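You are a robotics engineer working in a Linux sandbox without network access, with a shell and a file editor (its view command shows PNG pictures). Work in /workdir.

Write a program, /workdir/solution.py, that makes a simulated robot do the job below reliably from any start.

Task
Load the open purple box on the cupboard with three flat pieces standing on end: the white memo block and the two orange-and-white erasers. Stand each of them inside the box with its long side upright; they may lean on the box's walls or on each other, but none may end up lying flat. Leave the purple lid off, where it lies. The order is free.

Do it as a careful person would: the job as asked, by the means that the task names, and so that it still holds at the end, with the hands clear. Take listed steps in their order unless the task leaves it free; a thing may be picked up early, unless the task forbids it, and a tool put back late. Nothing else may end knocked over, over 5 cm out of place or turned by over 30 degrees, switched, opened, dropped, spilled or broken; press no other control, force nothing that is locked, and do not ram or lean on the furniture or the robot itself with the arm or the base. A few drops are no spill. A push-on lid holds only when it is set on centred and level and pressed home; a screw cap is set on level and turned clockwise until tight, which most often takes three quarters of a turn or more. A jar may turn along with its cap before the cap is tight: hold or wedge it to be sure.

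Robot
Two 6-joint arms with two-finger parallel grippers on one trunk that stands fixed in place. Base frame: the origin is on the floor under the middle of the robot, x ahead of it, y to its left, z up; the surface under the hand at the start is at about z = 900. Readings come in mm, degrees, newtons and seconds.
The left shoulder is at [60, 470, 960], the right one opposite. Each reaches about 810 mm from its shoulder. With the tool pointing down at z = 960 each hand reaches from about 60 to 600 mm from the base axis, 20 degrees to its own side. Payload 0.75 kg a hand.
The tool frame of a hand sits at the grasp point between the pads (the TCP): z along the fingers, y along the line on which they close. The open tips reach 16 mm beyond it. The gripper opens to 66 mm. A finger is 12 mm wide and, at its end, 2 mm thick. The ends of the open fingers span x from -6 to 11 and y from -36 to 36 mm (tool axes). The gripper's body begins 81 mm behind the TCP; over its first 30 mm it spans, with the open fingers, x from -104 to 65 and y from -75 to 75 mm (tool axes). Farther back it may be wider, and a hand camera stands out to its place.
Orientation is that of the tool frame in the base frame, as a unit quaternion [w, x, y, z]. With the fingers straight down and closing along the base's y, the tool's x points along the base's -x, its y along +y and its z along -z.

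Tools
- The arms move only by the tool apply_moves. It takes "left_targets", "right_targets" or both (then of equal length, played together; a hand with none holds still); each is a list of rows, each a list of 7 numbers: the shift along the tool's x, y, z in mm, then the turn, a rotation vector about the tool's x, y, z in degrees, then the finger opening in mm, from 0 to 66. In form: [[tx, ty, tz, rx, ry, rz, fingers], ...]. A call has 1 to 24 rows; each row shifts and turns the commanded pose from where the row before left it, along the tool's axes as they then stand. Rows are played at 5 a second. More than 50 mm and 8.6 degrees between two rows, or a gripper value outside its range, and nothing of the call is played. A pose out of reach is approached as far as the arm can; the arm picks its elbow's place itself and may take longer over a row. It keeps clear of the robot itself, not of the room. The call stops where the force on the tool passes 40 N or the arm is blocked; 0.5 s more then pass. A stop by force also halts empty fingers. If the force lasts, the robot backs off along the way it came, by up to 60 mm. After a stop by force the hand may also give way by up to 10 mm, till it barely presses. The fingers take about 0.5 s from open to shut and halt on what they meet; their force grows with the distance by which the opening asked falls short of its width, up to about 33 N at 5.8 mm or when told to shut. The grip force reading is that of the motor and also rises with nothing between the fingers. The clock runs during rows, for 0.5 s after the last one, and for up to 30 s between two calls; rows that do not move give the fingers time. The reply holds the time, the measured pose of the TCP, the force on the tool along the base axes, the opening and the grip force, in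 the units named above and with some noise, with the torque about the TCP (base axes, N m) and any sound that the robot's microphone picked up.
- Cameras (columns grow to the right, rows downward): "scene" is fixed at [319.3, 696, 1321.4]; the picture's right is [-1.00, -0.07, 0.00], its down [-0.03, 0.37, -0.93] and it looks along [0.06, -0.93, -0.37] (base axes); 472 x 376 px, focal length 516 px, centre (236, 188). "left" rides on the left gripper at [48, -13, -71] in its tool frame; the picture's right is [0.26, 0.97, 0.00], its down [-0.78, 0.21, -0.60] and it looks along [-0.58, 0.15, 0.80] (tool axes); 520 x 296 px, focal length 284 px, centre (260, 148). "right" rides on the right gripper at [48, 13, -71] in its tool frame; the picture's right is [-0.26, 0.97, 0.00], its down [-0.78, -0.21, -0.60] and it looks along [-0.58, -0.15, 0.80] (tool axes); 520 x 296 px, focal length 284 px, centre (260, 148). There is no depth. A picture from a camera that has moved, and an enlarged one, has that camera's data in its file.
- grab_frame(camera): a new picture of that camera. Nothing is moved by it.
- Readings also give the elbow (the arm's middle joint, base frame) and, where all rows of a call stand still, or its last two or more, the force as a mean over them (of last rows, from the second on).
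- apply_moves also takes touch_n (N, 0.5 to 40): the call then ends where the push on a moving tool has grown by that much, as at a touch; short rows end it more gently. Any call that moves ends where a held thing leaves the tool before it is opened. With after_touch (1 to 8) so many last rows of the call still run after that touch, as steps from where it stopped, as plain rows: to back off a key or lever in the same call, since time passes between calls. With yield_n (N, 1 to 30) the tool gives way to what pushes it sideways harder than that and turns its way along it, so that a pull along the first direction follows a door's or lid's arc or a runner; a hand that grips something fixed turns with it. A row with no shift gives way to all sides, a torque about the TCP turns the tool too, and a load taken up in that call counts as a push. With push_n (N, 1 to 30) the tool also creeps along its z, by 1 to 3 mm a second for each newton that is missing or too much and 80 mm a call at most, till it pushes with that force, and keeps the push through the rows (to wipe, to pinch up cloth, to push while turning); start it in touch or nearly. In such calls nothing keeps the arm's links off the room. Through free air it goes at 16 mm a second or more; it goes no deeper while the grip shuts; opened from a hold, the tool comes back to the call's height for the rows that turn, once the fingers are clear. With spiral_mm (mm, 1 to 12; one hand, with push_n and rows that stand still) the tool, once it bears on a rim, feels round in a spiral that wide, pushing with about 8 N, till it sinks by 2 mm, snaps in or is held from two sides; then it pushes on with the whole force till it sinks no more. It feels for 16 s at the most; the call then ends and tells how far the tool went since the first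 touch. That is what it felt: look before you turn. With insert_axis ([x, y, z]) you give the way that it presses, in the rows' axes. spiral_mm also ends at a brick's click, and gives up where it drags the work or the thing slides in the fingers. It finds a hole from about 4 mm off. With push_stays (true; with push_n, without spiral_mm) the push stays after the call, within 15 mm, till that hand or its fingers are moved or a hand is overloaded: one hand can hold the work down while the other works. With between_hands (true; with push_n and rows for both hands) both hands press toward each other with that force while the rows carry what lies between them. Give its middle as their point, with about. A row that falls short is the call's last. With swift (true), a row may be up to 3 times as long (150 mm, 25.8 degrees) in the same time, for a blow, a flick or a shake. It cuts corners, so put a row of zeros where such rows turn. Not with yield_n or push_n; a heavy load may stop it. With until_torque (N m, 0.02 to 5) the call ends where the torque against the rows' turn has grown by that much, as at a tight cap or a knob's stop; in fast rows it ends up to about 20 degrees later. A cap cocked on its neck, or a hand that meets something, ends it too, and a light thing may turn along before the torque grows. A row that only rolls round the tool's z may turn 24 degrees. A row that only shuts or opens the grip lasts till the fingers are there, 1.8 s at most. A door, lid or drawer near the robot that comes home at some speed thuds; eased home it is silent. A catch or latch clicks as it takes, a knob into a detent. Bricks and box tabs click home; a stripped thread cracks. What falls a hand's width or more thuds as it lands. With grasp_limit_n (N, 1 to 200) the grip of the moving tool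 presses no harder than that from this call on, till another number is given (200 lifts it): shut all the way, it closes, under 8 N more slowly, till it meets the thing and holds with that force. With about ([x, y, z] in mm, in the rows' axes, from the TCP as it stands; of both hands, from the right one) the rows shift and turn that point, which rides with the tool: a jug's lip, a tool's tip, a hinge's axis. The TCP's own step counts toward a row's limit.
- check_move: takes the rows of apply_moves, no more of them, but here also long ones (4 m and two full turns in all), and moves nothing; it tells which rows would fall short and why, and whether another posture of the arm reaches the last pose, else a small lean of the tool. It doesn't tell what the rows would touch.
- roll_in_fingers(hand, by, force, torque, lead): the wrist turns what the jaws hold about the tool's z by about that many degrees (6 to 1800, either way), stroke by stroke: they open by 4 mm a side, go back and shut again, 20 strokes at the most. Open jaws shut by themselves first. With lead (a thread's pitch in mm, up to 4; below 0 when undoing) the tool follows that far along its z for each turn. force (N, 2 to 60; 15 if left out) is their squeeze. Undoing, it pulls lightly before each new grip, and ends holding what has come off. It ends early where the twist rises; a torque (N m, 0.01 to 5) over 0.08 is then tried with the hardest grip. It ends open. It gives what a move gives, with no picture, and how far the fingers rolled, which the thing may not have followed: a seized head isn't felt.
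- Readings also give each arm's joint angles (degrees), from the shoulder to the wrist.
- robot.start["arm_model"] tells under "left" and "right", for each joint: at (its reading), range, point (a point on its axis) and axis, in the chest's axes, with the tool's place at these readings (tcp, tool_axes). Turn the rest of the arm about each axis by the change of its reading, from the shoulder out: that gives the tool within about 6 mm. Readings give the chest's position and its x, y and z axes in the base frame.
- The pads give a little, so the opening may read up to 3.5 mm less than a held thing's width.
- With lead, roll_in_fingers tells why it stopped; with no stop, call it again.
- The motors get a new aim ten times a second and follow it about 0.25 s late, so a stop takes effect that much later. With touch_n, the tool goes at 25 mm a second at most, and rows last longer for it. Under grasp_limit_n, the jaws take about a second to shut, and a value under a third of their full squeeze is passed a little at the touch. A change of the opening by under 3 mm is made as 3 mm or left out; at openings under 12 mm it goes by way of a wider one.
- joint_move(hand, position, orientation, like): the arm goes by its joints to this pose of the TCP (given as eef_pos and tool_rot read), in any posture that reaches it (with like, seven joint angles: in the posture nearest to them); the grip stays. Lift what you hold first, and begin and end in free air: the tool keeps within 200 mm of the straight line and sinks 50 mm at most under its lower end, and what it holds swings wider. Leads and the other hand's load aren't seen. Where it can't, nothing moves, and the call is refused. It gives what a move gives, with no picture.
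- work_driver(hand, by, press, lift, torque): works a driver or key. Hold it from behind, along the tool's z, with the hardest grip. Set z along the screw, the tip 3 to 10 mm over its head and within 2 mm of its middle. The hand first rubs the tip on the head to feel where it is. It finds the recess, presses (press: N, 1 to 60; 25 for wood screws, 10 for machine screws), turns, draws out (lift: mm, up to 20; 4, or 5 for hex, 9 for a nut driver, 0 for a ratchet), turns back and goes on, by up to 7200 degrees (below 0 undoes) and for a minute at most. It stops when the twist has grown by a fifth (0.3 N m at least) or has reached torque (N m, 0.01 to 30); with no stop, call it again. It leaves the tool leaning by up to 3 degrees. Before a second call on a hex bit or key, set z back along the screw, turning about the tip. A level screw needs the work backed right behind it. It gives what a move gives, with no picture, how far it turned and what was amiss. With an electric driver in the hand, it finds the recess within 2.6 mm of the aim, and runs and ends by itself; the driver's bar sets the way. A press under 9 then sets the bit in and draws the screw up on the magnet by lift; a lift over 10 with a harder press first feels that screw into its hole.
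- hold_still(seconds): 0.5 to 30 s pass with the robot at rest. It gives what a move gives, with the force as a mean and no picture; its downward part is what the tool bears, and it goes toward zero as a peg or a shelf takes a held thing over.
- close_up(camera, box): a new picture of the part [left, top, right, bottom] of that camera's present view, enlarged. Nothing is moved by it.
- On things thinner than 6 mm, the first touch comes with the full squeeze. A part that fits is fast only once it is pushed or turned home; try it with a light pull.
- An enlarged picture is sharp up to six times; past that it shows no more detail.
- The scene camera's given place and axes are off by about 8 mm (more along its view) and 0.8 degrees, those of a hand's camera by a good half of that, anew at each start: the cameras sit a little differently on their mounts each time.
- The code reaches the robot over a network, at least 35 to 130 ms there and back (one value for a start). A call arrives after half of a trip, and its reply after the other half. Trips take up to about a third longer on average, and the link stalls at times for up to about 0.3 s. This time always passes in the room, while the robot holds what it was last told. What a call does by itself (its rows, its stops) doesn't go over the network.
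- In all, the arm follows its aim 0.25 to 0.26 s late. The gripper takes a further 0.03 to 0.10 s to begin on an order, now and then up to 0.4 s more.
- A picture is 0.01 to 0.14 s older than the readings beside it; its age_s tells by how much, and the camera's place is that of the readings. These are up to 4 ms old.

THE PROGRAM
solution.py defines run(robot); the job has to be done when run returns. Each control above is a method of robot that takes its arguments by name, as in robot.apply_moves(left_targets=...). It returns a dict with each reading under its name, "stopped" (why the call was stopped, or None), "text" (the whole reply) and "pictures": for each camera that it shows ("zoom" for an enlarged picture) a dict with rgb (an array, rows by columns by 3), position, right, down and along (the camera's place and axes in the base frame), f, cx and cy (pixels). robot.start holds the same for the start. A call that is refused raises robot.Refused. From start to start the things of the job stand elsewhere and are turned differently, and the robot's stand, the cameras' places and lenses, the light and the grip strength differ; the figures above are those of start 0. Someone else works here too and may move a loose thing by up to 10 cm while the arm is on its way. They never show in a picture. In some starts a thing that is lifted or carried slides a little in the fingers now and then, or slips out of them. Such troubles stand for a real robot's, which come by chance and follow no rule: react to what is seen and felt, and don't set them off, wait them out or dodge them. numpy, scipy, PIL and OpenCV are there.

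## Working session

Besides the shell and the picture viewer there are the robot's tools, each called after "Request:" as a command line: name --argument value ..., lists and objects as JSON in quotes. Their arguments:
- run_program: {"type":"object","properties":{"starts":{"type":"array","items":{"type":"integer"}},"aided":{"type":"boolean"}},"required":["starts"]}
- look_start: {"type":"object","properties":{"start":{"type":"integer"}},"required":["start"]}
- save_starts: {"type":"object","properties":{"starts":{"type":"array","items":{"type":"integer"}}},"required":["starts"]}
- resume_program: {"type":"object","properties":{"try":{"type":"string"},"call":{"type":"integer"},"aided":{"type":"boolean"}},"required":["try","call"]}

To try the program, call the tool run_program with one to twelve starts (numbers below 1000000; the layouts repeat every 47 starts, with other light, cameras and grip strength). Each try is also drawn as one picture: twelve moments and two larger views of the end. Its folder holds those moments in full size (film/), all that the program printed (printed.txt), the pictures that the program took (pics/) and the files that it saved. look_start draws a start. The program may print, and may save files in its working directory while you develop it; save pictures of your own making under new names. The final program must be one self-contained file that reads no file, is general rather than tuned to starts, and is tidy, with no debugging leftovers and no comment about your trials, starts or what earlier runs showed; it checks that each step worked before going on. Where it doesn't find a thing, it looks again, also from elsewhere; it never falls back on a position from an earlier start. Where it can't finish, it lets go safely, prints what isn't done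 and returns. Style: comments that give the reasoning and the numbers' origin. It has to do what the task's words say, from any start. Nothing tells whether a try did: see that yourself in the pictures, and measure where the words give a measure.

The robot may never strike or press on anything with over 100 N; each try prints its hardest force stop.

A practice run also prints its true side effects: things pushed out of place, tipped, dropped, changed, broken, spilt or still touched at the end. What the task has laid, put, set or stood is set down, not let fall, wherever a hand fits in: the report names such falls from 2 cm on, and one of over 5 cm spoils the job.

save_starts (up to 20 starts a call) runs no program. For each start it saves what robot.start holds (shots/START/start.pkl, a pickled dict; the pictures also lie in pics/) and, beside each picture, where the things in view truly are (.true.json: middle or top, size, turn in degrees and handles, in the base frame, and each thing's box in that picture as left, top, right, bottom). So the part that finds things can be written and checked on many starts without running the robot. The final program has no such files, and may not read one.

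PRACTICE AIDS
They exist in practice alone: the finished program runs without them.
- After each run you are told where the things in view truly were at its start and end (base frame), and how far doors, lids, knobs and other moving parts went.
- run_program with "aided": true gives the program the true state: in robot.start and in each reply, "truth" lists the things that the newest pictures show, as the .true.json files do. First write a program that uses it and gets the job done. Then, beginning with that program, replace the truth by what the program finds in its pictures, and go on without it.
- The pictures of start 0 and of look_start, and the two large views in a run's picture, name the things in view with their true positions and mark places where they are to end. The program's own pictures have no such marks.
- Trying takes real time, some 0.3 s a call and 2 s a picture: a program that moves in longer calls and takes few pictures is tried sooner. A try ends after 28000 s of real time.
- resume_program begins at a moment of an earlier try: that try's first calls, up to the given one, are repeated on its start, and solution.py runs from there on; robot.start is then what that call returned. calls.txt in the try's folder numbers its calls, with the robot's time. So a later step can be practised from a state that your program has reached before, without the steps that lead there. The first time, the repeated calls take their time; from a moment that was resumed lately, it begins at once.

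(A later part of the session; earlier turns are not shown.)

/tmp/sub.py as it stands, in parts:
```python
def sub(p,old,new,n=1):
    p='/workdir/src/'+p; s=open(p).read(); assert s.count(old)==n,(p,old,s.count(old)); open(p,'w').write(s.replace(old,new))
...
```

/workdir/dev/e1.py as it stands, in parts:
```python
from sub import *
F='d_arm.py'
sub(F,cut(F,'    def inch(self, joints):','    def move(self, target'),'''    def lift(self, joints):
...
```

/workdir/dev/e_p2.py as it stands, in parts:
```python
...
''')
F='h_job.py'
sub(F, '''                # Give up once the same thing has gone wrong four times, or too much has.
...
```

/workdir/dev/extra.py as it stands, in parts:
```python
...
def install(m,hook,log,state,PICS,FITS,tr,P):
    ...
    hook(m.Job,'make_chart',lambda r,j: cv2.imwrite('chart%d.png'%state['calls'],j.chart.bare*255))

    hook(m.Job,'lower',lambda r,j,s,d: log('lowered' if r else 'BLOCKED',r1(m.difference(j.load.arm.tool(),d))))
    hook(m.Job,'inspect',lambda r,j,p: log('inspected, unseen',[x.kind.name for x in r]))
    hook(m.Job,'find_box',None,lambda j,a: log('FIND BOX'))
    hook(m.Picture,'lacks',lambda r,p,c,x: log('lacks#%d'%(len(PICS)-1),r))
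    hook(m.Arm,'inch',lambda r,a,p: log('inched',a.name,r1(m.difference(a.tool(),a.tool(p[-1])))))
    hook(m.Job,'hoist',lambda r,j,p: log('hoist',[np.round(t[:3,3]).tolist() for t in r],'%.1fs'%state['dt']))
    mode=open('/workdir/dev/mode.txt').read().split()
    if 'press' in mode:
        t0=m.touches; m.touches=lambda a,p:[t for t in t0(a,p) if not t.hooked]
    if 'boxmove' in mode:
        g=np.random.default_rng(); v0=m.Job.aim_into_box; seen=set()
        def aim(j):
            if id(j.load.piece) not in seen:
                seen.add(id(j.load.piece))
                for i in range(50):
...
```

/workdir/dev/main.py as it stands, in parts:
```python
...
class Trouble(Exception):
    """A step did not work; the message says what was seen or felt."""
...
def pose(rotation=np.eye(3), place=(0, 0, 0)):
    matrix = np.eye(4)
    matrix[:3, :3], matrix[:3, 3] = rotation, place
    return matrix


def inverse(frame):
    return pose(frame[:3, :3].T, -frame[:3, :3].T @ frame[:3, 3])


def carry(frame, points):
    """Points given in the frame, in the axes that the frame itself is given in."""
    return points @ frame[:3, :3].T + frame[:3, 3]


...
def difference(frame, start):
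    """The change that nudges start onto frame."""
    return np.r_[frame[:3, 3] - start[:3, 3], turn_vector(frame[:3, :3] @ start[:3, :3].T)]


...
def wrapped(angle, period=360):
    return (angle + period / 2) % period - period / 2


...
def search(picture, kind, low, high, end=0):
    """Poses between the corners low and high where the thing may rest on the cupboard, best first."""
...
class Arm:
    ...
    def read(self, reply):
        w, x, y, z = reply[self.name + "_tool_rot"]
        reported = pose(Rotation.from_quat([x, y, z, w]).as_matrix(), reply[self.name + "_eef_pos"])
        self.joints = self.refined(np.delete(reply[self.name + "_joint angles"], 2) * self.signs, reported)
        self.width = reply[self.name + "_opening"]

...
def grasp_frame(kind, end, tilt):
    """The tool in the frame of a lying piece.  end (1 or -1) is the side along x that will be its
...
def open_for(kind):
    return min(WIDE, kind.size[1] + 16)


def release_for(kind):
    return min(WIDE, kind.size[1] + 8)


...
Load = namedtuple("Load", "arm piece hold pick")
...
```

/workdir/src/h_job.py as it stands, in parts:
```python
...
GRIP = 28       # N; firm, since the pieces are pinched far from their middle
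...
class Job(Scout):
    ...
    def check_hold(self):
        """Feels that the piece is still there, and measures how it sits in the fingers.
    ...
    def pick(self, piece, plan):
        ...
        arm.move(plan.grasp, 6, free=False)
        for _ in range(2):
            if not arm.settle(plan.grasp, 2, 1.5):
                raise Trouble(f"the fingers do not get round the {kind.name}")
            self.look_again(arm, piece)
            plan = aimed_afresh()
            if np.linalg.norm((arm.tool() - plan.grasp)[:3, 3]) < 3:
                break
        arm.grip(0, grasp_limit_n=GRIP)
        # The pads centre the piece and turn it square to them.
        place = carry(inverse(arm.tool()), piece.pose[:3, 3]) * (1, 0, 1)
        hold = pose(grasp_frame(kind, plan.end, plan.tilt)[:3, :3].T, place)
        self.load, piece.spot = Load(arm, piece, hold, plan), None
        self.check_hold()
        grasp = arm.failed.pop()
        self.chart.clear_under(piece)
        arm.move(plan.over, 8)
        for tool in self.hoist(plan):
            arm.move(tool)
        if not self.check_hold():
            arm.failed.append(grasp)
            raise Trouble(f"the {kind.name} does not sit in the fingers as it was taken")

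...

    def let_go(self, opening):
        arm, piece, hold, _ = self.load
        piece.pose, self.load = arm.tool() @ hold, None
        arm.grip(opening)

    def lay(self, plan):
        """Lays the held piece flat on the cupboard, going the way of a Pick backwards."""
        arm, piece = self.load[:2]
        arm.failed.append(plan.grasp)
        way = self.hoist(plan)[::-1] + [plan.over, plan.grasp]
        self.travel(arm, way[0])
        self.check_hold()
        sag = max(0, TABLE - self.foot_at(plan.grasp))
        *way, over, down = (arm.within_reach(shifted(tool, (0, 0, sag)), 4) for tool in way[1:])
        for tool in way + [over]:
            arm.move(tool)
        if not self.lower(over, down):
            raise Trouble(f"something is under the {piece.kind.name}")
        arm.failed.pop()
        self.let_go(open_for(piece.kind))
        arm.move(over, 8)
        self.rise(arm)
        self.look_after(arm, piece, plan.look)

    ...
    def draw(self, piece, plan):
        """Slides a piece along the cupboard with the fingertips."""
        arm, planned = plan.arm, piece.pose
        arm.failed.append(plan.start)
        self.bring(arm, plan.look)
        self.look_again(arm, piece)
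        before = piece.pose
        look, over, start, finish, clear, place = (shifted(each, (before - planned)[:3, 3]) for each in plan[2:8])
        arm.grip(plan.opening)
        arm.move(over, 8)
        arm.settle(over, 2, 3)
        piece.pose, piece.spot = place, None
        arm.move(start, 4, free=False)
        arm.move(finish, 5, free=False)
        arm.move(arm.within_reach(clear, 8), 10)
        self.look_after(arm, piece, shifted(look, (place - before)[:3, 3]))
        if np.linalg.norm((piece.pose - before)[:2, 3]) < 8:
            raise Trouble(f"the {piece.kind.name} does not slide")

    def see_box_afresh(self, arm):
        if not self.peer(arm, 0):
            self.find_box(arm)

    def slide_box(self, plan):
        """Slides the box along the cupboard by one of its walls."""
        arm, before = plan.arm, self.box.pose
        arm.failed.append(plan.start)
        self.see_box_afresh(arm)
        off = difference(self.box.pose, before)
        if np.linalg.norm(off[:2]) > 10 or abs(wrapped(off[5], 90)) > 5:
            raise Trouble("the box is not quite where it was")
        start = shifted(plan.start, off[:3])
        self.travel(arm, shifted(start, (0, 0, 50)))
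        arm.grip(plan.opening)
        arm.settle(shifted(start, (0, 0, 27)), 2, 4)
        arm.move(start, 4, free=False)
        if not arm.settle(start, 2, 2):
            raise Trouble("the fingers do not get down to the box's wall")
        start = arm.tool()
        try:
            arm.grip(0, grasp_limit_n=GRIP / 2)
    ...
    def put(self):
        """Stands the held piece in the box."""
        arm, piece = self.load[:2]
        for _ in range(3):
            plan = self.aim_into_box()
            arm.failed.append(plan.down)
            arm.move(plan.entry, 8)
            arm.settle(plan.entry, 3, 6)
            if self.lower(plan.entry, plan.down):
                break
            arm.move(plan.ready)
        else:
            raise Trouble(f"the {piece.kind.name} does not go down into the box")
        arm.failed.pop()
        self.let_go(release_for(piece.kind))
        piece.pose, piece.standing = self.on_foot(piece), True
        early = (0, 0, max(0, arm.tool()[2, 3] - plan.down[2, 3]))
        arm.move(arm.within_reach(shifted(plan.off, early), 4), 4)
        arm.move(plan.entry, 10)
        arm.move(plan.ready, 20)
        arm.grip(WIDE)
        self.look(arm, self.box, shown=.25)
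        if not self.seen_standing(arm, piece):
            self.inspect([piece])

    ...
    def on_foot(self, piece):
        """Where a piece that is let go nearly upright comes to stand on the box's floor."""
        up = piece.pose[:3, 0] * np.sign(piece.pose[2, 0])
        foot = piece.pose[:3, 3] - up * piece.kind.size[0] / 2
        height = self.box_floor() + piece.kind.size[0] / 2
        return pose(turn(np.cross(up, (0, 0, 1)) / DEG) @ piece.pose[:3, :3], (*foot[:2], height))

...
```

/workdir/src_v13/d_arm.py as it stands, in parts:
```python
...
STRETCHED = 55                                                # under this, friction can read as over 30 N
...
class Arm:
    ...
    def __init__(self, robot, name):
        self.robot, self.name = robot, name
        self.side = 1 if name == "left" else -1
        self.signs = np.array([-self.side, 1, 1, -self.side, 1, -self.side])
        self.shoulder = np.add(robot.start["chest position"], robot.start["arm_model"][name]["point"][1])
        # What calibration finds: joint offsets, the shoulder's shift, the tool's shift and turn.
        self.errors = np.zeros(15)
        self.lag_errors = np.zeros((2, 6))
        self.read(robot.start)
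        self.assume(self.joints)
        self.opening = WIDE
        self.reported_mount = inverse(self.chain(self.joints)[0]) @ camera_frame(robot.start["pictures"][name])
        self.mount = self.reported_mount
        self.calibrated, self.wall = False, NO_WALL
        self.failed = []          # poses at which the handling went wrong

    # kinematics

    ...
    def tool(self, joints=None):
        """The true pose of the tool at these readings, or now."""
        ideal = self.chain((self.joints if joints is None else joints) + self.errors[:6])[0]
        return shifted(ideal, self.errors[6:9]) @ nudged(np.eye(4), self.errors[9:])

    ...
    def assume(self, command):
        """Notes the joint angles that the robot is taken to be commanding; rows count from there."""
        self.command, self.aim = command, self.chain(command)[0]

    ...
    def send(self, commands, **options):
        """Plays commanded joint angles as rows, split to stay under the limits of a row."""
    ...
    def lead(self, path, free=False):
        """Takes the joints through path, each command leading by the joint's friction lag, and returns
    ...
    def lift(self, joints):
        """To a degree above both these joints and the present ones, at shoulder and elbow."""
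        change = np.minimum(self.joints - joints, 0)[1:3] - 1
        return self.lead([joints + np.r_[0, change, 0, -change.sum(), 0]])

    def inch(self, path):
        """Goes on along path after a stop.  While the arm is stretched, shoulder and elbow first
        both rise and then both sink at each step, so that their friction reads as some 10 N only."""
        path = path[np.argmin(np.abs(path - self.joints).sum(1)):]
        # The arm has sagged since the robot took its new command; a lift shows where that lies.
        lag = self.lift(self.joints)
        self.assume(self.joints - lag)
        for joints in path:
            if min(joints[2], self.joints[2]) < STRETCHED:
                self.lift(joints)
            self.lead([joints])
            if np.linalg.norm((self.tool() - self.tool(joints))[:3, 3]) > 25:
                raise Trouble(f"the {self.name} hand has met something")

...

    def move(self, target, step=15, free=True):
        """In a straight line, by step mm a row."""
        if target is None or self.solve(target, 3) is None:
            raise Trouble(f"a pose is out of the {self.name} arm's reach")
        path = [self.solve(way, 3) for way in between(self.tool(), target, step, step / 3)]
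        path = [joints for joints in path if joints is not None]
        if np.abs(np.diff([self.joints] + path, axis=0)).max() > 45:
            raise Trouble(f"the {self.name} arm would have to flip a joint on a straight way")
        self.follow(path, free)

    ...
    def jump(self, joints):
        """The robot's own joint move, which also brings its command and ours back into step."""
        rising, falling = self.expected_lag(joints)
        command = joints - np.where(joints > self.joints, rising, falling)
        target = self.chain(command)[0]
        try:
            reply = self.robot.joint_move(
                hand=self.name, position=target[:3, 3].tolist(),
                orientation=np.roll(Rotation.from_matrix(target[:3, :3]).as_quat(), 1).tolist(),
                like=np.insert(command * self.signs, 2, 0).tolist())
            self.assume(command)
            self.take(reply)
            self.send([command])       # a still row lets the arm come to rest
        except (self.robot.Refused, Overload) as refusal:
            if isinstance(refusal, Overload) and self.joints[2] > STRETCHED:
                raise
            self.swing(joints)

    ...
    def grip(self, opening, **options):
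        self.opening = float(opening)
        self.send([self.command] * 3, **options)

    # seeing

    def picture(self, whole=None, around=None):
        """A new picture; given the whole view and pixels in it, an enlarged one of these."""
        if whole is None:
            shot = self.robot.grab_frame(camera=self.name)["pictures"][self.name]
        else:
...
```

```bash
cd /workdir && cat src/g_scout.py
```

```text
# ------------------------------------------------------------------ getting about and looking

# Hand poses over the cupboard as (x, y towards the arm's own side, tilt): the usual ones, and more.
OVERLOOKS = [(450, 210, 55), (450, 60, 55), (420, 60, 30), (420, 210, 30), (420, 290, 40)]
MORE_OVERLOOKS = [(480, 0, 62), (480, 140, 62), (450, 280, 55), (380, 280, 25), (380, 140, 20), (380, 0, 20)]
# What to look for, as (kind, the end that it stands on or 0): pieces lying, and as a fall may leave them.
LYING = [(MEMO, 0), (ERASER, 0), (ERASER_ON_EDGE, 0)]
UPENDED = [(MEMO, 1), (MEMO_ON_EDGE, 0), (ERASER, 1), (ERASER, -1)]
HIGH = TABLE + 265      # the fingertips pass over the books, which are 235 mm tall


def level_spread(picture, across, height, tilt, yaw):
    """Covariance, in the camera's axes, of a pose known to so many mm and degrees in the room's."""
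    axes = both_blocks(picture.camera[:3, :3].T)
    return axes @ np.diag([across, across, height, tilt, tilt, yaw]) ** 2 @ axes.T


def berth(arm):
    """The room to leave round things in free air: a swinging arm sags by a centimetre or so, and
    until it is calibrated its hand may be 2 cm from where it reads."""
    return 25 if arm.calibrated else 45


# A piece in the fingers: its pose in the tool frame, and the Pick by which it was taken.
Load = namedtuple("Load", "arm piece hold pick")


class Scout:
    """Moves the hands through free air, and keeps track of where things are."""

    def __init__(self, robot):
        self.robot, self.arms = robot, [Arm(robot, "left"), Arm(robot, "right")]
        self.survey = Survey(self.arms)
        self.box, self.pieces, self.load, self.chart = None, [], None, None
        self.slid = np.zeros(3)       # how far the robot itself has moved the box, and must move it back
        self.towed = False            # whether it has drawn the box nearer for good

    def things(self, but=None):
        """The box and the pieces that are at rest."""
        held = self.load and self.load.piece
        return [thing for thing in [self.box] + self.pieces if thing not in (None, but, held)]

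    def standing(self):
        return [piece for piece in self.pieces if piece.standing]

    def load_of(self, arm):
        return self.load if self.load and self.load.arm is arm else None

    # getting about

    def travel(self, arm, target):
        """Swings to target, by way of higher or nearer poses where the direct swing has no room."""
        if target is None or arm.solve(target) is None:
            raise Trouble(f"a pose is out of the {arm.name} arm's reach")
        load = self.load_of(arm)
        held = load and (load.piece.kind, load.hold)
        lowest = carry(load.hold, load.piece.kind.hull) if load else np.array([[0, 0, 20]])
        # A load stays above the rim of the box, which may not be where it was last seen.
        floor = TABLE + (BOX.size[2] + 15 if load else 30)

        def clear(start, end):
            tools = [arm.tool(joints) for joints in np.linspace(start, end, 16)]
            return (min(carry(tool, lowest)[:, 2].min() for tool in tools) > floor
                    and min(map(arm.off_wall, tools)) > 8
                    and clearance(tools, arm.opening, self.things(), held) > berth(arm))

        def drawn_off(tool, back, height):
            shift = back * arm.inward(tool) + (0, 0, max(0, TABLE + height - tool[2, 3]))
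            off = arm.within_reach(shifted(tool, shift), 28)
            return tool if off is None or np.linalg.norm(shift) < 5 else off

        here = arm.tool()
        for detour in itertools.product((0, 40, 80), (0, 160, 220, 280)):
            first, last = drawn_off(here, *detour), drawn_off(target, *detour)
            if clear(arm.joints if first is here else arm.solve(first), arm.solve(last)):
                break
        if first is not here:
            arm.move(first, 30)
        (arm.swing if load else arm.jump)(arm.solve(last))
        if last is not target:
            arm.move(target, 30)

    def park(self, arm):
        """Before its own shoulder, high up and out of the other arm's way."""
        self.travel(arm, tool_pose((270, 380 * arm.side, HIGH), -20 * arm.side, 0))

    def bring(self, arm, target):
        """Takes one arm to work, after the other has made room."""
        for other in self.arms:
            if other is not arm and other.tool()[1, 3] * other.side < 340:
                self.park(other)
        self.travel(arm, target)

    def working(self):
        """The calibrated arms, beginning with the one that is out over the cupboard."""
        return sorted((arm for arm in self.arms if arm.calibrated), key=lambda arm: arm.tool()[1, 3] * arm.side)

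    def overlook(self, arm, x, y, tilt):
        """High over the cupboard, with the camera on top of the hand and looking down."""
        self.bring(arm, arm.within_reach(tool_pose((x, y * arm.side, HIGH), 0, tilt, 180)))

    def aimed(self, arm, target, aside, tilt, roll):
        """The nearest pose that shows target between the fingertips, the hand pointing aside from
        the line from the shoulder; None if it is out of reach."""
        frame = tool_pose((0, 0, 0), bearing(target - arm.shoulder) + aside, tilt, roll)
        camera = frame @ arm.mount
        beyond = max(thing.pose[1, 3] for thing in self.things()) + 200       # where the books may be
        for distance in range(210, 520, 15):
            tool = shifted(frame, target - carry(camera, np.array([0, -.1, 1]) * distance))
            body = carry(tool, BODY)
            if (tool[2, 3] > TABLE + 125 and arm.solve(tool, 28) is not None
                    and clearance([tool], WIDE, self.things()) > berth(arm)
                    and (body[body[:, 1] > beyond, 2] > HIGH).all()):
                return tool
        return None

    # looking

    def view(self, arm, subject=None, whole=None, around=None):
        """A picture in which what is known to be in front of the subject is marked as hiding it."""
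        picture, load = arm.picture(whole, around), self.load_of(arm)
        arm.hide_fingers(picture)
        if load and load.piece is subject:
            return picture
        if load:
            picture.hide(carry(inverse(arm.mount) @ load.hold, load.piece.kind.hull), 5)
        eye = inverse(picture.camera)
        for thing in self.things(subject) if arm.calibrated and subject else []:
            corners = carry(eye @ thing.pose, thing.kind.hull)
            nearer = np.linalg.norm((eye @ thing.pose)[:3, 3]) < np.linalg.norm((eye @ subject.pose)[:3, 3])
            if corners[:, 2].min() < 10 or not (nearer or lies_in(self.box, subject.pose)):
                continue
            if thing is self.box:
                picture.hide(corners, window=corners[thing.kind.hull[:, 2] > 0])
            elif thing.standing:
                picture.hide(corners, 5)
        return picture

    def enlarged(self, arm, subject, whole, seen):
        return self.view(arm, subject, whole, whole.project(carry(seen, subject.kind.hull)))

    def measure(self, arm, whole, thing, guess, shown):
        """Fits a thing that rests on the cupboard near guess, in the whole view and then in an
        enlarged one, and takes it in.  At least the share shown of its outline must be in view."""
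        height, tilt = (3, 1.5) if arm.calibrated else (15, 4)
        kind, spread = thing.kind, level_spread(whole, 20, height, tilt, 10)
        rough = fit_thing(whole, kind, inverse(whole.camera) @ guess, spread, 8)
        if not convincing(rough, .4, shown):
            return False
        close = self.enlarged(arm, thing, whole, rough.seen)
        # The box is 2 mm from square, which only an enlarged picture of most of it can tell.
        fit = best_fit(fit_thing(close, kind, rough.seen @ pose(rot_z(quarter)), spread, 3)
                       for quarter in ((0, 90) if kind is BOX and rough.shown > .6 else (0,)))
        if not convincing(fit, .65 if arm.calibrated else .8, shown):
            return False
        place, before = close.camera @ fit.seen, thing.pose
        rise, slant = place[2, 3] - TABLE - kind.size[2] / 2, np.arccos(min(1, place[2, 2])) / DEG
        # Seen from above, the lid has the box's outline, but it lies 50 mm lower.
        level = (abs(rise) < 7 and slant < 6) if arm.calibrated else (abs(rise) < 25 and slant < 10)
        if level and (kind is BOX or not lies_in(self.box, place)):
            self.survey.add(arm, close, thing, fit)
        elif kind is not BOX and fit.match > .8 and -4 < carry(place, kind.hull)[:, 2].min() - TABLE < 18:
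            thing.pose, thing.spot = place, None          # it stands on end, or rests on something flat
            thing.standing = lies_in(self.box, place) and is_upright(place)
        else:
            return False
        if thing is self.box:
            skew = bearing(thing.pose[:, 0]) - bearing(before[:, 0])
            change = thing.pose @ pose(rot_z(wrapped(skew, 90) - skew)) @ inverse(before)
            for piece in self.standing():
                piece.pose = change @ piece.pose
        return True

    def look(self, arm, thing, shown=.45):
        """Looks for a thing where it was, and else as far round there as someone may have moved it."""
        whole, place = self.view(arm, thing), thing.pose[:2, 3]
        if arm.calibrated and self.measure(arm, whole, thing, thing.pose, shown):
            return True
        guesses = search(whole, thing.kind, place - 130, place + 130)
        if not arm.calibrated and thing is not self.box:
            # Such an arm sees all things out of place, and could take one eraser for the other.
            guesses = [guess for guess in guesses if np.linalg.norm(guess[:2, 3] - place) < 35]
        return any(self.measure(arm, whole, thing, guess, max(shown, .35))
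                   for guess in guesses if not self.known(thing.kind, guess, but=thing))

    def find_box(self, arm):
        """Looks from high up for the box, which someone may have moved."""
        for view in OVERLOOKS + MORE_OVERLOOKS:
            self.overlook(arm, *view)
            if self.look(arm, self.box, shown=.3):
                return
        raise Trouble("the box is no longer to be seen")

    def known(self, kind, place, but=None):
        """Whether another thing of this name is known to be there."""
        return any(thing.kind.name == kind.name and np.linalg.norm((thing.pose - place)[:2, 3]) < 20
                   for thing in self.things(but))

    def missing(self, kind):
        count = sum(thing.kind.name == kind.name for thing in [self.box] + self.pieces if thing)
        return count < (2 if kind.name == ERASER.name else 1)

    def discover(self, arm, wanted):
        """Takes in those of the wanted things that the camera shows and that are still missing."""
        picture = self.view(arm)
        for kind, end in wanted:
            for guess in search(picture, kind, *AREA, end) if self.missing(kind) else []:
                # Beyond the cupboard's edge, a patch of grey floor can pass for something tall and white.
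                if self.known(kind, guess) or (wanted is UPENDED and not self.chart.is_on_top(guess)):
                    continue
                thing = Thing(kind, guess)
                if self.missing(kind) and self.measure(arm, picture, thing, guess, .7):
                    if kind is BOX:
                        self.box = thing
                    else:
                        self.pieces.append(thing)

    def sweep(self, arms, wanted, rounds=(OVERLOOKS, MORE_OVERLOOKS)):
        """Looks over the cupboard, from more and more places, until nothing wanted is missing."""
        def complete():
            return not any(self.missing(kind) for kind, _ in wanted)

        for views, arm in itertools.product(rounds, arms):
            for view in views:
                if not complete():
                    self.overlook(arm, *view)
                    self.discover(arm, wanted)
        return complete()

    def make_chart(self):
        pictures = []
        for arm, view in itertools.product(self.working(), OVERLOOKS):
            self.overlook(arm, *view)
            picture = self.view(arm)
            for thing in self.things():
                picture.hide(carry(inverse(picture.camera) @ thing.pose, thing.kind.hull), 3)
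            pictures.append(picture)
        self.chart = Chart(pictures)
        for arm in self.arms:
            arm.wall = self.chart.wall

    # calibrating

    def find_mount(self, arm):
        """The fingertips must show against something bright, so it goes on until two pictures agree."""
        mounts = []
        for view in ((400, 90, 35), (400, 10, 30), (450, 150, 25), (360, 50, 35), (480, 60, 30)):
            self.overlook(arm, *view)
            mount = fit_mount(arm.picture(), arm.reported_mount, arm.width)
            if mount is not None:
                arm.mount = mount
                if any(np.abs(difference(mount, other)).max() < .7 for other in mounts):
                    return
                mounts.append(mount)

    def calibrate(self, arm):
        """Looks from postures (aside, tilt, roll) like those of the work to come: at the box, which
        is large and like nothing else, or at a piece if the arm gets much nearer to that."""
        good = 0
        for posture in [(20, 50, 180), (-25, 55, 180), (-45, 35, 180), (45, 35, 180), (0, 5, 0), (45, 10, 0),
                        (-45, 10, 0), (15, 65, 180), (-20, 20, 0), (25, 25, 0), (-12, 40, 180), (0, 60, 180)]:
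            favour = 120 if good else 400       # by how many mm the box may be farther off than a piece
            views = [(self.aimed(arm, thing.pose[:3, 3], *posture), thing) for thing in self.things()]
            views = [(np.linalg.norm((tool - thing.pose)[:3, 3]) - favour * (thing is self.box), tool, thing)
                     for tool, thing in views if tool is not None]
            if views and good < 7:
                _, tool, thing = min(views, key=lambda view: view[0])
                self.bring(arm, tool)
                good += self.look(arm, thing)
        arm.calibrated = good >= 3
        for piece in self.pieces:       # the survey has shifted with what it has learnt
            if piece.spot is not None:
                piece.pose = lying(piece.kind, *self.survey.spots[piece.spot])

    def get_bearings(self):
        """Finds the box, calibrates the arms (first the one that is nearer to it) and charts the top."""
        for arm in self.arms:
            # Straight up first: the hand may start among tall things.
            here = arm.tool()
            arm.move(arm.within_reach(shifted(here, (min(0, 290 - here[0, 3]), 0, max(0, HIGH - here[2, 3])))), 30)
        for arm in self.arms:
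            self.park(arm)
        raw = [arm for arm in self.arms if not arm.calibrated]
        for arm in raw:
            self.find_mount(arm)
        if not self.sweep(self.arms[::-1], [(BOX, 0)]):
            raise Trouble("the box is nowhere to be seen")
        for arm in sorted(raw, key=lambda arm: np.linalg.norm(self.box.pose[:3, 3] - arm.shoulder)):
            self.calibrate(arm)
            self.sweep([arm] * arm.calibrated, LYING, [OVERLOOKS])
        if not self.working():
            raise Trouble("the cameras do not make out the box")
        self.make_chart()
```

```bash
cd /workdir && python3 - <<'E'
import re,glob
for f in sorted(glob.glob('runs/06[57]_*/log.txt')):
    t=open(f).read()
    el=[]
    for m in re.finditer(r'STOP time_s.*?left_joint angles: \[([^\]]*)\]',t,re.S):
        q=[float(x) for x in m.group(1).split(',')]; el.append(round(q[3]))
    print(f,len(el),el)
E
grep -c STOP runs/05[0-9]_*/log.txt | grep -v ':0' | awk -F'[_/:]' '{s=$3; sub("start","",s); print $2,s,s%47,$NF}' | sort -k3n | awk '{printf "%s/%s L%s:%s  ",$1,$2,$3,$4} END{print ""}'
```

```text
runs/065_start1072/log.txt 13 [26, 27, 33, 33, 34, 33, 32, 34, 35, 31, 35, 43, 33]
runs/065_start1213/log.txt 38 [97, 30, 39, 34, 34, 31, 29, 32, 29, 29, 27, 29, 29, 31, 32, 37, 36, 36, 37, 33, 33, 34, 38, 30, 31, 31, 31, 28, 32, 34, 33, 32, 27, 29, 33, 40, 35, 32]
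runs/065_start978/log.txt 10 [32, 26, 27, 39, 34, 34, 30, 29, 29, 27]
runs/067_start1240/log.txt 0 []
runs/067_start1252/log.txt 0 []
runs/067_start1260/log.txt 12 [34, 32, 30, 37, 32, 34, 35, 33, 37, 40, 35, 33]
runs/067_start1307/log.txt 10 [39, 43, 39, 40, 40, 41, 41, 36, 35, 34]
runs/067_start978/log.txt 2 [38, 35]
052/329 L0:2  051/347 L18:1  055/629 L18:2  052/351 L22:2  051/353 L24:2  051/361 L32:4  052/408 L32:2  052/365 L36:1  051/44 L44:1  050/422 L46:1  050/46 L46:1  052/469 L46:8  053/46 L46:1  053/469 L46:2  053/610 L46:3  054/657 L46:1  054/751 L46:12  058/845 L46:1  059/751 L46:2  059/798 L46:7  059/892 L46:1  
```

```bash
cd /workdir && grep -vE "^(left_|right_|chest|time_s)" runs/067_start1307/log.txt | awk -F'[][ ]' '$2>=190 && $2<=226' | cut -c1-190
```

```text
[191 259]  seen#64 left box 0.99/0.58 spot 4 dc 4.8 [626.6  28.4 928.7] yaw 89.5 tilt 0.7 d [-1.7  1.3 -0.3]
[192 261]   swing left [ 580.2   70.5 1049. ] q [-42.  29.  65.  24.  34. 149.] dq [-0.   0.  -0.1 -0.1  0.1  0.1]
[193 263]   move left [ 637.1   43.5 1028.4] err [-0.5  0.1  0.3  0.3 -0.  -0.1] q [-40.  47.  38.  18.  43. 157.] F [-27.3, 22.8, -8.0]
[195 263]  hold#66 True 0.93/0.63 [ 0.   0.   0.1 -0.   0.   0. ] at [ 647.6   38.4 1002.2] yaw -30.7 tilt 86.4 w 20.9 m[619,254,907] t0; e[648,39,1002] t87; e[443,-124,906] t0;
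[196 263] LOOK FAILED #67 box
[197 263] lacks#68 False
[198 264]   move left [ 637.1   43.5 1028.4] err [ 0.3  0.1 -8.8  0.2  0.6  0.1] q [-40.  47.  39.  17.  42. 157.] F [1.2, -0.7, 3.6]
[199 266] STOP time_s: 266.0
[199 266]   text stops so far: 3, the hardest at 40 N | stopped in row 5 (left hand): the force on the tool passed its limit at 40 N (the readings are from after the stop); the commanded pos
[199 266] TROUBLE in send the left arm stopped in row 5 (left hand): the force on the tool passed its limit at 40 N (the readings are from after the stop); the commanded pose is now the meas
[200 267]   text stops so far: 3, the hardest at 40 N
[202 269] inched left [ -0.8   2.7 -10.9   0.7   1.    0.2]
[202 269]   move left [ 634.7   45.4 1033.4] err [ -0.8   2.7 -10.9   0.7   1.    0.2] q [-40.  46.  41.  18.  43. 157.] F [4.1, -5.6, 7.7]
[203 271]   move left [ 637.1   43.5 1028.4] err [-1.6 -0.2 -6.8  0.6  0.7 -0.1] q [-40.  47.  38.  17.  43. 157.] F [-8.6, 8.9, 0.0]
[204 272] STOP time_s: 271.9
[204 272]   text stops so far: 4, the hardest at 40 N | stopped in row 4 (left hand): the force on the tool passed its limit at 40 N (the readings are from after the stop); the commanded pos
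[204 272] TROUBLE in send the left arm stopped in row 4 (left hand): the force on the tool passed its limit at 40 N (the readings are from after the stop); the commanded pose is now the meas
[205 273]   text stops so far: 4, the hardest at 40 N
[211 279] inched left [-0.7 -0.2 -8.9  0.8  0.8  0.1]
[211 279]   move left [ 634.7   45.4 1033.4] err [-0.7 -0.2 -8.9  0.8  0.8  0.1] q [-40.  47.  39.  18.  43. 157.] F [-2.3, 1.0, 3.0]
[212 280]   move left [ 637.1   43.5 1028.4] err [ 0.1 -1.2 -1.  -0.1  0.4  0.1] q [-40.  48.  37.  17.  43. 157.] F [-27.0, 22.2, -5.7]
[212 280]   settle left [ 0.1 -1.2 -1.  -0.1  0.4  0.1]
[213 282]   move left [ 640.1   42.1 1009.2] err [-0.9  1.5 -4.4  0.5  0.3 -0. ] q [-40.  48.  41.  19.  40. 156.] F [6.0, -5.6, 7.6]
[214 283]   move left [643.2  40.6 990.1] err [-1.2  2.4 -7.5  0.7  0.2 -0.1] q [-40.  49.  44.  20.  36. 154.] F [6.2, -6.0, 6.8]
[215 284]   move left [646.3  39.1 970.9] err [ 0.2  0.8  3.7  0.1 -0.8 -0.2] q [-40.  50.  43.  21.  34. 153.] F [-6.7, 6.0, 3.3]
[215 284]   settle left [ 0.2  0.8  3.7  0.1 -0.8 -0.2]
[216 286]   move left [647.9  38.4 968.6] err [-1.6  1.3  0.1 -0.  -0.2 -0.1] q [-40.  50.  43.  21.  34. 153.] F [-23.3, 19.1, -1.8]
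[217 287]   move left [647.9  38.4 962.7] err [-1.9  0.3  1.  -0.4  0.5 -0.1] q [-39.  51.  43.  20.  34. 153.] F [-23.9, 20.8, -0.9]
[218 288]   move left [647.9  38.4 957.7] err [ 0.7  0.7  5.7 -0.2 -0.6  0. ] q [-39.  51.  43.  21.  33. 152.] F [-14.3, 12.3, 2.1]
[218 288] lowered [ 0.7  0.7  2.5 -0.2 -0.6  0. ]
[218 288] let go [659.9  33.6 937.1] yaw -27.1 tilt 87.1 q [43. 33.]
[219 291]   grip left 30.0 29.9 0.1
[220 293]   move left [647.9  38.4 985.3] err [-0.8 -0.4 -1.8 -0.1 -0.1 -0.2] q [-40.  51.  40.  19.  37. 155.] F [-25.9, 22.9, -4.6]
[221 294]   move left [ 637.1   43.5 1028.4] err [-0.7 -1.6  2.8 -0.2 -0.3 -0.2] q [-40.  47.  38.  18.  42. 157.] F [13.3, -11.2, -2.8]
[222 295] STOP time_s: 295.4
[222 295]   text stops so far: 5, the hardest at 40 N | stopped in row 3 (left hand): the force on the tool passed its limit at 40 N (the readings are from after the stop); the commanded pos
[222 295] TROUBLE in send the left arm stopped in row 3 (left hand): the force on the tool passed its limit at 40 N (the readings are from after the stop); the commanded pose is now the meas
[223 296]   text stops so far: 5, the hardest at 40 N
```

```bash
cd /workdir && python3 - <<'E'
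import re,glob,collections
cnt=collections.Counter()
for f in sorted(glob.glob('runs/06[57]_*/log.txt')):
    L=[l for l in open(f) if l.startswith('[')]
    last=None
    for i,l in enumerate(L):
        m=re.search(r'(move|swing|jump) left \[([^\]]*)\]',l)
        if m: last=[float(x) for x in m.group(2).split()]
        if 'STOP' in l:
            for k in L[i+1:]:
                m=re.search(r'(move|swing|jump) left \[([^\]]*)\]|(RECOVER)',k)
                if m: break
            if m.group(3): print(f[5:18],l[:10],'RECOVER after',last); continue
            nxt=[float(x) for x in m.group(2).split()]
            import math
            r=lambda p:math.hypot(p[0]-60,p[1]-470)
            print(f[5:18],l[:10],m.group(1),'z %.0f->%.0f dr %.0f'%(last[2],nxt[2],r(nxt)-r(last)))
E
```

```text
065_start1072 [189 225]  move z 1028->1028 dr -0
065_start1072 [193 231]  move z 1028->1034 dr -3
065_start1072 [203 243]  move z 971->976 dr -3
065_start1072 [212 254]  move z 971->976 dr -3
065_start1072 [277 337]  move z 920->925 dr -3
065_start1072 [283 345]  move z 925->920 dr 3
065_start1072 [286 349]  move z 925->920 dr 3
065_start1072 [290 353]  move z 920->925 dr -3
065_start1072 [302 364]  move z 920->937 dr -5
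065_start1072 [329 395]  move z 1032->1036 dr -3
065_start1072 [343 417]  move z 1032->1052 dr -51
065_start1072 [375 453]  RECOVER after [618.5, 288.9, 939.3]
065_start1072 [388 473]  move z 978->940 dr 8
065_start1213 [217 260]  RECOVER after [479.2, 261.4, 937.4]
065_start1213 [315 390]  move z 982->1028 dr -20
065_start1213 [323 399]  move z 1028->1048 dr -49
065_start1213 [384 466]  move z 920->938 dr -5
065_start1213 [385 467]  move z 920->938 dr -5
065_start1213 [407 492]  move z 1027->1028 dr -2
065_start1213 [409 494]  move z 1027->1028 dr -2
065_start1213 [413 500]  RECOVER after [615.8, 29.4, 1028.3]
065_start1213 [415 502]  RECOVER after [615.8, 29.4, 1028.3]
065_start1213 [416 503]  RECOVER after [615.8, 29.4, 1028.3]
065_start1213 [418 505]  RECOVER after [615.8, 29.4, 1028.3]
065_start1213 [420 507]  swing z 1028->1041 dr -78
065_start1213 [429 516]  swing z 1028->1041 dr -78
065_start1213 [440 528]  swing z 1028->1041 dr -78
065_start1213 [485 574]  move z 939->931 dr 2
065_start1213 [489 579]  move z 931->936 dr -3
065_start1213 [501 593]  RECOVER after [437.5, -94.9, 938.9]
065_start1213 [502 594]  RECOVER after [437.5, -94.9, 938.9]
065_start1213 [503 596]  RECOVER after [437.5, -94.9, 938.9]
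065_start1213 [508 600]  RECOVER after [437.5, -94.9, 938.9]
065_start1213 [509 602]  move z 939->1060 dr -35
065_start1213 [510 603]  move z 939->1060 dr -35
065_start1213 [654 763]  swing z 1037->1042 dr 44
065_start1213 [845 1000] RECOVER after [606.5, 9.7, 1028.9]
065_start1213 [854 1011] RECOVER after [606.5, 9.7, 1028.9]
065_start1213 [855 1012] RECOVER after [606.5, 9.7, 1028.9]
065_start1213 [861 1018] RECOVER after [606.5, 9.7, 1028.9]
065_start1213 [863 1020] RECOVER after [606.5, 9.7, 1028.9]
065_start1213 [959 1141] move z 1031->1032 dr -0
065_start1213 [963 1145] move z 1032->1036 dr -3
065_start1213 [970 1152] move z 1032->1036 dr -3
065_start1213 [971 1154] move z 1032->1036 dr -3
065_start1213 [980 1166] move z 972->966 dr 0
065_start1213 [991 1181] move z 989->1032 dr -24
065_start1213 [995 1186] move z 989->1032 dr -24
065_start1213 [1001 1193 RECOVER after [618.9, 31.6, 1031.5]
065_start1213 [1012 1212 move z 993->940 dr 7
065_start1213 [1075 1278 move z 1057->1037 dr 3
065_start978/ [189 205]  move z 1028->1029 dr -1
065_start978/ [197 216]  move z 966->962 dr 0
065_start978/ [204 226]  move z 984->1029 dr -21
065_start978/ [218 241]  move z 1029->1049 dr -51
065_start978/ [271 301]  move z 938->943 dr -3
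065_start978/ [279 309]  move z 919->924 dr -3
065_start978/ [317 348]  move z 971->976 dr -3
065_start978/ [325 358]  move z 968->962 dr 0
065_start978/ [415 449]  RECOVER after [596.2, 23.3, 1047.0]
065_start978/ [422 456]  RECOVER after [596.2, 23.3, 1047.0]
067_start1260 [132 144]  move z 1003->995 dr -3
067_start1260 [137 149]  move z 1003->995 dr -3
067_start1260 [139 151]  move z 1003->995 dr -3
067_start1260 [148 160]  move z 990->995 dr -3
067_start1260 [211 246]  move z 965->960 dr 0
067_start1260 [238 286]  move z 919->924 dr -3
067_start1260 [245 292]  move z 919->925 dr -4
067_start1260 [257 302]  move z 920->937 dr -4
067_start1260 [281 326]  move z 1028->1029 dr -0
067_start1260 [295 345]  move z 1029->1049 dr -62
067_start1260 [314 366]  move z 994->940 dr 7
067_start1260 [316 368]  move z 994->940 dr 7
067_start1307 [124 143]  move z 1014->996 dr -3
067_start1307 [133 152]  move z 991->996 dr -3
067_start1307 [199 266]  move z 1028->1033 dr -3
067_start1307 [204 272]  move z 1028->1033 dr -3
067_start1307 [222 295]  move z 1028->1048 dr -62
067_start1307 [242 323]  move z 937->942 dr -3
067_start1307 [250 330]  move z 920->925 dr -3
067_start1307 [287 370]  move z 975->980 dr -3
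067_start1307 [294 378]  move z 964->960 dr 0
067_start1307 [312 400]  move z 1001->940 dr 8
067_start978/ [138 154]  move z 1013->995 dr -3
067_start978/ [198 236]  RECOVER after [650.2, 35.3, 955.5]
```

```bash
cd /workdir && grep -vE "^(left_|right_|chest|time_s)" runs/067_start1260/log.txt | awk -F'[][ ]' '$2>=126 && $2<=175' | grep -v "text\|TROUBLE in send"| cut -c1-170; echo; grep -vE "^(left_|right_|chest|time_s)" runs/067_start1252/log.txt | awk -F'[][ ]' '$2>=108 && $2<=114' | cut -c1-170; grep "seen.*box" runs/067_start1252/log.txt | head -20 | cut -c1-150
```

```text
[126 137]   jump left [ 584.9   99.6 1091. ] q [ -34.   22.   72.   -8.   26. -173.] dq [ 0.1  1.  -0.3 -0.4 -0.2  0.2]
[128 137]  seen#49 left box 0.96/0.94 spot 0 dc 0.6 [650.4   9.1 929. ] yaw 90.0 tilt 0.2 d [ 0.3 -0.1 -0.6]
[130 141]   jump left [ 629.1   25.9 1003.1] q [-38.  52.  31.   1.  48.  -1.] dq [-0.   1.2 -0.9  0.1  0.9  0.5]
[131 143]   grip left 0 0.0 25.7
[132 144] STOP time_s: 144.1
[137 149] STOP time_s: 148.7
[139 151] STOP time_s: 150.7
[146 158] inched left [ 1.1 -0.8 -5.5  0.1 -0.1  0.1]
[146 158]   move left [626.3  27.9 995.3] err [ 1.1 -0.8 -5.5  0.1 -0.1  0.1] q [-38.  49.  40.   1.  41.  -2.] F [5.8, -5.2, 5.7]
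[147 159]   move left [628.7  26.  990.3] err [ 1.2 -0.6 -6.7  0.4  0.3  0.1] q [-38.  51.  38.   1.  42.  -2.] F [-29.6, 23.4, -6.4]
[148 160] STOP time_s: 160.2
[157 170] inched left [-0.2 -2.   8.4 -0.9 -1.  -0.1]
[157 170]   move left [626.3  27.9 995.3] err [-0.2 -2.   8.4 -0.9 -1.  -0.1] q [-38.  48.  40.   1.  41.  -2.] F [-11.8, 9.5, 0.7]
[158 171]   move left [628.7  26.  990.3] err [-0.6 -0.4  2.8 -0.4 -0.1 -0.4] q [-38.  49.  39.  -0.  42.  -1.] F [-29.5, 21.6, -6.6]
[158 171]   settle left [-0.6 -0.4  2.8 -0.4 -0.1 -0.4]
[159 174]   move left [628.7  26.  963.3] err [ 2.2  0.9 -0.3 -0.1 -0.3  0.2] q [-38.  50.  43.   1.  37.  -2.] F [7.6, -5.2, 6.8]
[160 175]   move left [626.3  27.9 968.3] err [-1.4 -1.  -0.7  0.2 -0.1 -0.4] q [-38.  49.  45.   1.  37.  -1.] F [30.3, -23.0, 0.3]
[161 176]   move left [628.7  26.  963.3] err [-0.7  1.5 -2.5  0.2  0.1 -0.1] q [-38.  49.  44.   1.  37.  -2.] F [-25.9, 20.6, -2.5]
[162 177]   move left [626.3  27.9 968.3] err [-1.4 -0.1 -1.9  0.3  0.1 -0.1] q [-38.  48.  45.   1.  37.  -2.] F [31.9, -23.0, 2.7]
[163 178]   move left [628.7  26.  963.3] err [-0.2 -1.1  1.9 -0.1 -0.2 -0.1] q [-38.  50.  43.   1.  37.  -2.] F [-28.2, 21.0, -5.0]
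[163 178]   settle left [-0.2 -1.1  1.9 -0.1 -0.2 -0.1]
[164 180]   grip left 0 0.0 0.1
[165 184]   move left [598.6  48.4 965.2] err [ 2.1 -0.4  2.5 -0.8 -0.5  0.1] q [-38.  39.  63.   0.  27.  -2.] F [23.8, -20.0, 1.3]
[166 186]   grip left 0 0.0 0.0
[167 188]   move left [ 600.6   48.1 1017.8] err [-0.2  0.3 -0.4 -0.  -0.1 -0.2] q [-38.  37.  57.  -0.  35.  -1.] F [-1.7, 0.3, -9.4]
[168 189]   grip left 66.0 65.9 0.0
[170 193]   jump left [ 578.6   91.7 1028.8] q [ -35.   24.   81.  -10.   15. -171.] dq [ 0.1  0.7 -0.3 -1.1  0.1  0.9]
[173 193]  seen#52 left box 0.98/0.94 spot 4 dc 0.6 [636.1  19.5 929.1] yaw 89.1 tilt 0.3 d [ 13.6 -12.5   0.2]
[173 193] TROUBLE in slide_box the box does not slide
[173 193] RECOVER m[619,254,907] t0; e[471,178,906] t0; e[443,-124,906] t0;
[174 195]   move left [ 568.8   98.7 1060. ] err [ 0.9 -1.3 -4.6  0.6  0.8 -0.3] q [ -35.   21.   80.   -8.   20. -173.] F [-1.2, 1.1, -9.1]
[174 195]  make_way False 1s
[174 195] PICK eraser left -1 32.5 cost 3.8

[108 123]   jump left [ 420.5  290.3 1164.2] q [-36. -12.  92.  23.  69. 142.] dq [ 0.3  0.   0.  -0.4 -0.2  0.6]
[109 123]  make_way False 1s
[109 123] SLIDE [668.6  35.8 929.1] yaw 125.1 tilt 0.2 -> [-30.9  22.1] head -36 tilt 50 cost 0.8
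[111 136]   jump left [ 591.2  137.4 1177.8] q [ -30.   24.   49.   -7.   54. -173.] dq [ 0.1  0.5  0.7 -0.3 -0.3  0.1]
[113 136]  seen#42 left box 0.98/1.00 spot 0 dc 1.8 [663.1  27.3 928.8] yaw 124.6 tilt 0.2 d [-5.5 -8.5 -0.3]
[113 136] TROUBLE in slide_box the box is not quite where it was
[113 136] RECOVER m[514,180,907] t0; e[365,149,906] t0; e[372,10,906] t0;
[113 136]  make_way False 1s
[113 136] PICK eraser left -1 32.5 cost 5.5
[24 30]  seen#5 right box 0.94/0.87 spot 0 dc 2.5 [663.2  41.3 929.4] yaw 126.2 tilt 0.3 d [  1.2 -14.7   0.2]
[30 37]  seen#7 left box 1.00/0.88 spot 0 dc 0.6 [667.6  36.6 929.3] yaw 125.4 tilt 0.1 d [ 4.3 -4.8 -0.1]
[34 40]  seen#9 left box 0.90/1.00 spot 0 dc 3.0 [668.9  35.4 929. ] yaw 124.8 tilt 0.4 d [ 1.3 -1.2 -0.3]
[38 45]  seen#11 left box 1.00/1.00 spot 0 dc 1.6 [668.6  35.8 929.1] yaw 125.1 tilt 0.2 d [-0.3  0.4  0.1]
[113 136]  seen#42 left box 0.98/1.00 spot 0 dc 1.8 [663.1  27.3 928.8] yaw 124.6 tilt 0.2 d [-5.5 -8.5 -0.3]
[154 228]  seen#62 left box 0.99/0.68 spot 0 dc 3.1 [663.4  28.3 928.5] yaw 124.6 tilt 0.5 d [ 0.3  1.  -0.3]
[203 311]  seen#81 left box 1.00/0.63 spot 0 dc 1.3 [663.5  28.5 929. ] yaw 124.3 tilt 0.2 d [0.1 0.1 0.5]
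[209 315]  seen#85 left box 0.96/0.26 spot 0 dc 4.7 [663.6  28.7 928.4] yaw 124.5 tilt 0.6 d [ 0.1  0.2 -0.6]
[223 336]  seen#87 left box 1.00/1.00 spot 0 dc 0.5 [663.7  28.2 929.2] yaw 124.6 tilt 0.2 d [ 0.1 -0.5  0.8]
[290 417]  seen#114 left box 1.00/0.62 spot 0 dc 2.8 [663.6  27.9 929.2] yaw 124.5 tilt 0.5 d [-0.1 -0.3  0. ]
[296 422]  seen#119 left box 0.99/0.58 spot 0 dc 1.2 [663.1  28.5 929. ] yaw 124.6 tilt 0.1 d [-0.5  0.6 -0.2]
[302 426]  seen#123 left box 0.99/0.56 spot 0 dc 5.4 [662.9  28.9 929.3] yaw 124.7 tilt 0.8 d [-0.2  0.3  0.3]
[315 446]  seen#125 left box 1.00/0.63 spot 0 dc 0.3 [663.2  28.6 929. ] yaw 124.6 tilt 0.1 d [ 0.4 -0.2 -0.3]
[346 485]  seen#142 left box 0.85/0.56 spot 0 dc 15.8 [662.6  29.9 929.8] yaw 125.5 tilt 1.2 d [-0.6  1.3  0.9]
[352 489]  seen#146 left box 0.98/0.38 spot 0 dc 1.4 [663.3  28.5 929.4] yaw 124.8 tilt 0.2 d [ 0.7 -1.4 -0.4]
[370 514]  seen#148 left box 0.99/0.88 spot 0 dc 5.5 [663.8  28.4 929.8] yaw 124.4 tilt 0.5 d [ 0.4 -0.1  0.4]
[375 517]  seen#151 left box 0.95/1.00 spot 0 dc 5.9 [664.1  28.2 928.8] yaw 124.5 tilt 0.2 d [ 0.3 -0.2 -1. ]
[382 524]  seen#156 left box 0.97/0.86 spot 0 dc 2.9 [663.8  29.  929.2] yaw 124.6 tilt 0.3 d [-0.3  0.8  0.3]
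[388 530]  seen#160 left box 0.96/1.00 spot 0 dc 3.4 [663.6  28.3 928.8] yaw 124.5 tilt 0.3 d [-0.2 -0.6 -0.4]
[399 537]  seen#169 left box 0.99/0.86 spot 0 dc 2.9 [663.9  28.9 929.3] yaw 124.6 tilt 0.2 d [0.3 0.5 0.4]
```

```bash
cd /workdir && python3 - <<'E'
import sys
sys.path.insert(0,'/workdir/dev')
from sub import *
sub('d_arm.py','''        self.failed = []          # poses at which the handling went wrong
''','''        self.failed = []          # poses at which the handling went wrong
        self.stalls = 0           # the elbow's angle under which friction has been found to stop a move
''')
old=open('/workdir/src/d_arm.py').read()
a=old.index('    def inch(self, path):'); b=old.index('    def move(self, target')
new='''    def regain(self):
        """The arm has sagged since the robot took its new command at a stop; a lift shows where that lies."""
        lag = self.lift(self.joints)
        self.assume(self.joints - lag)

    def inch(self, path, free):
        """Like lead, but while the arm is stretched, shoulder and elbow first both rise and then both
        sink at each step, so that their friction reads as some 10 N only."""
        for joints in path:
            if min(joints[2], self.joints[2]) < self.stalls:
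                self.lift(joints)
            self.lead([joints], free)
            if np.linalg.norm((self.tool() - self.tool(joints))[:3, 3]) > 25:
                raise Trouble(f"the {self.name} hand has met something")

    def has_stalled(self):
        """When a stretched elbow turns against the shoulder, their friction alone can read as the 40 N
        that stop a move.  Returns whether a stop may have been of that kind, and if so takes note."""
        if self.joints[2] < STRETCHED:
            self.stalls = max(self.stalls, self.joints[2] + 8)
        return self.joints[2] < STRETCHED

    def follow(self, path, free=True):
        """Like lead, but inching after a stall, and through free air wherever one is to be expected."""
        for stops in itertools.count():
            try:
                if stops:
                    path = path[np.argmin(np.abs(path - self.joints).sum(1)):]
                    self.regain()
                if stops or (free and min(joints[2] for joints in [self.joints, *path]) < self.stalls):
                    return self.inch(path, free and not stops)
                return self.lead(path, free)
            except Overload:
                if not self.has_stalled() or stops == 3:
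                    raise

'''
open('/workdir/src/d_arm.py','w').write(old[:a]+new+old[b:])
sub('d_arm.py','''            if isinstance(refusal, Overload) and self.joints[2] > STRETCHED:
                raise
''','''            if isinstance(refusal, Overload) and not self.has_stalled():
                raise
''')
sub('d_arm.py','''        self.opening = float(opening)
        self.send([self.command] * 3, **options)
''','''        self.opening = float(opening)
        try:
            self.send([self.command] * 3, **options)
        except Overload:
            if not self.has_stalled():
                raise
            self.send([self.command] * 3, **options)      # a stop halts the fingers too
            self.regain()
''')
sub('h_job.py','''        arm.grip(0, grasp_limit_n=GRIP)
        # The pads centre the piece and turn it square to them.
        place = carry(inverse(arm.tool()), piece.pose[:3, 3]) * (1, 0, 1)
        hold = pose(grasp_frame(kind, plan.end, plan.tilt)[:3, :3].T, place)
        self.load, piece.spot = Load(arm, piece, hold, plan), None
        self.check_hold()
''','''        # The pads will centre the piece and turn it square to them.
        place = carry(inverse(arm.tool()), piece.pose[:3, 3]) * (1, 0, 1)
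        hold = pose(grasp_frame(kind, plan.end, plan.tilt)[:3, :3].T, place)
        self.load, piece.spot = Load(arm, piece, hold, plan), None
        arm.grip(0, grasp_limit_n=GRIP)
        self.check_hold()
''')
sub('h_job.py','''    def let_go(self, opening):
        arm, piece, hold, _ = self.load
        piece.pose, self.load = arm.tool() @ hold, None
        arm.grip(opening)
''','''    def let_go(self, standing):
        arm, piece, hold, _ = self.load
        piece.pose, piece.standing, self.load = arm.tool() @ hold, standing, None
        if standing:
            piece.pose = self.on_foot(piece)
        arm.grip((release_for if standing else open_for)(piece.kind))
''')
sub('h_job.py','''        self.let_go(open_for(piece.kind))
''','''        self.let_go(standing=False)
''')
sub('h_job.py','''        self.let_go(release_for(piece.kind))
        piece.pose, piece.standing = self.on_foot(piece), True
''','''        self.let_go(standing=True)
''')
sub('h_job.py','''        arm.failed.append(plan.start)
        self.see_box_afresh(arm)
        off = difference(self.box.pose, before)
        if np.linalg.norm(off[:2]) > 10 or abs(wrapped(off[5], 90)) > 5:
            raise Trouble("the box is not quite where it was")
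''','''        self.see_box_afresh(arm)
        off = difference(self.box.pose, before)
        if np.linalg.norm(off[:2]) > 10 or abs(wrapped(off[5], 90)) > 5:
            raise Trouble("the box is not quite where it was")
        arm.failed.append(plan.start)
''')
E
./build.sh; grep -n "let_go\|inch\|slide_box" dev/extra.py
```

```text
12:    hook(m.Job,'let_go',None,lambda j,o: log('let go',P(j.load.arm.tool()@j.load.hold),'q',np.round(j.load.arm.joints[[2,4]])))
23:    hook(m.Arm,'inch',lambda r,a,p: log('inched',a.name,r1(m.difference(a.tool(),a.tool(p[-1])))))
46:        l0=m.Job.let_go; count=[0]; which=int(mode[mode.index('topple')+1])
57:        m.Job.let_go=lg
58:    hook(m.Job,'slide_box',lambda r,j,p: log('slid',P(j.box.pose),r1(j.slid)),lambda j,p: log('SLIDE',P(j.box.pose),'->',r1(p.shift[:2]),'head %.0f tilt %.0f cost %.1f'%(m.bearing(p.start[:,2]),np.degrees(np.arccos(-p.start[2,2])),p.cost)))
```

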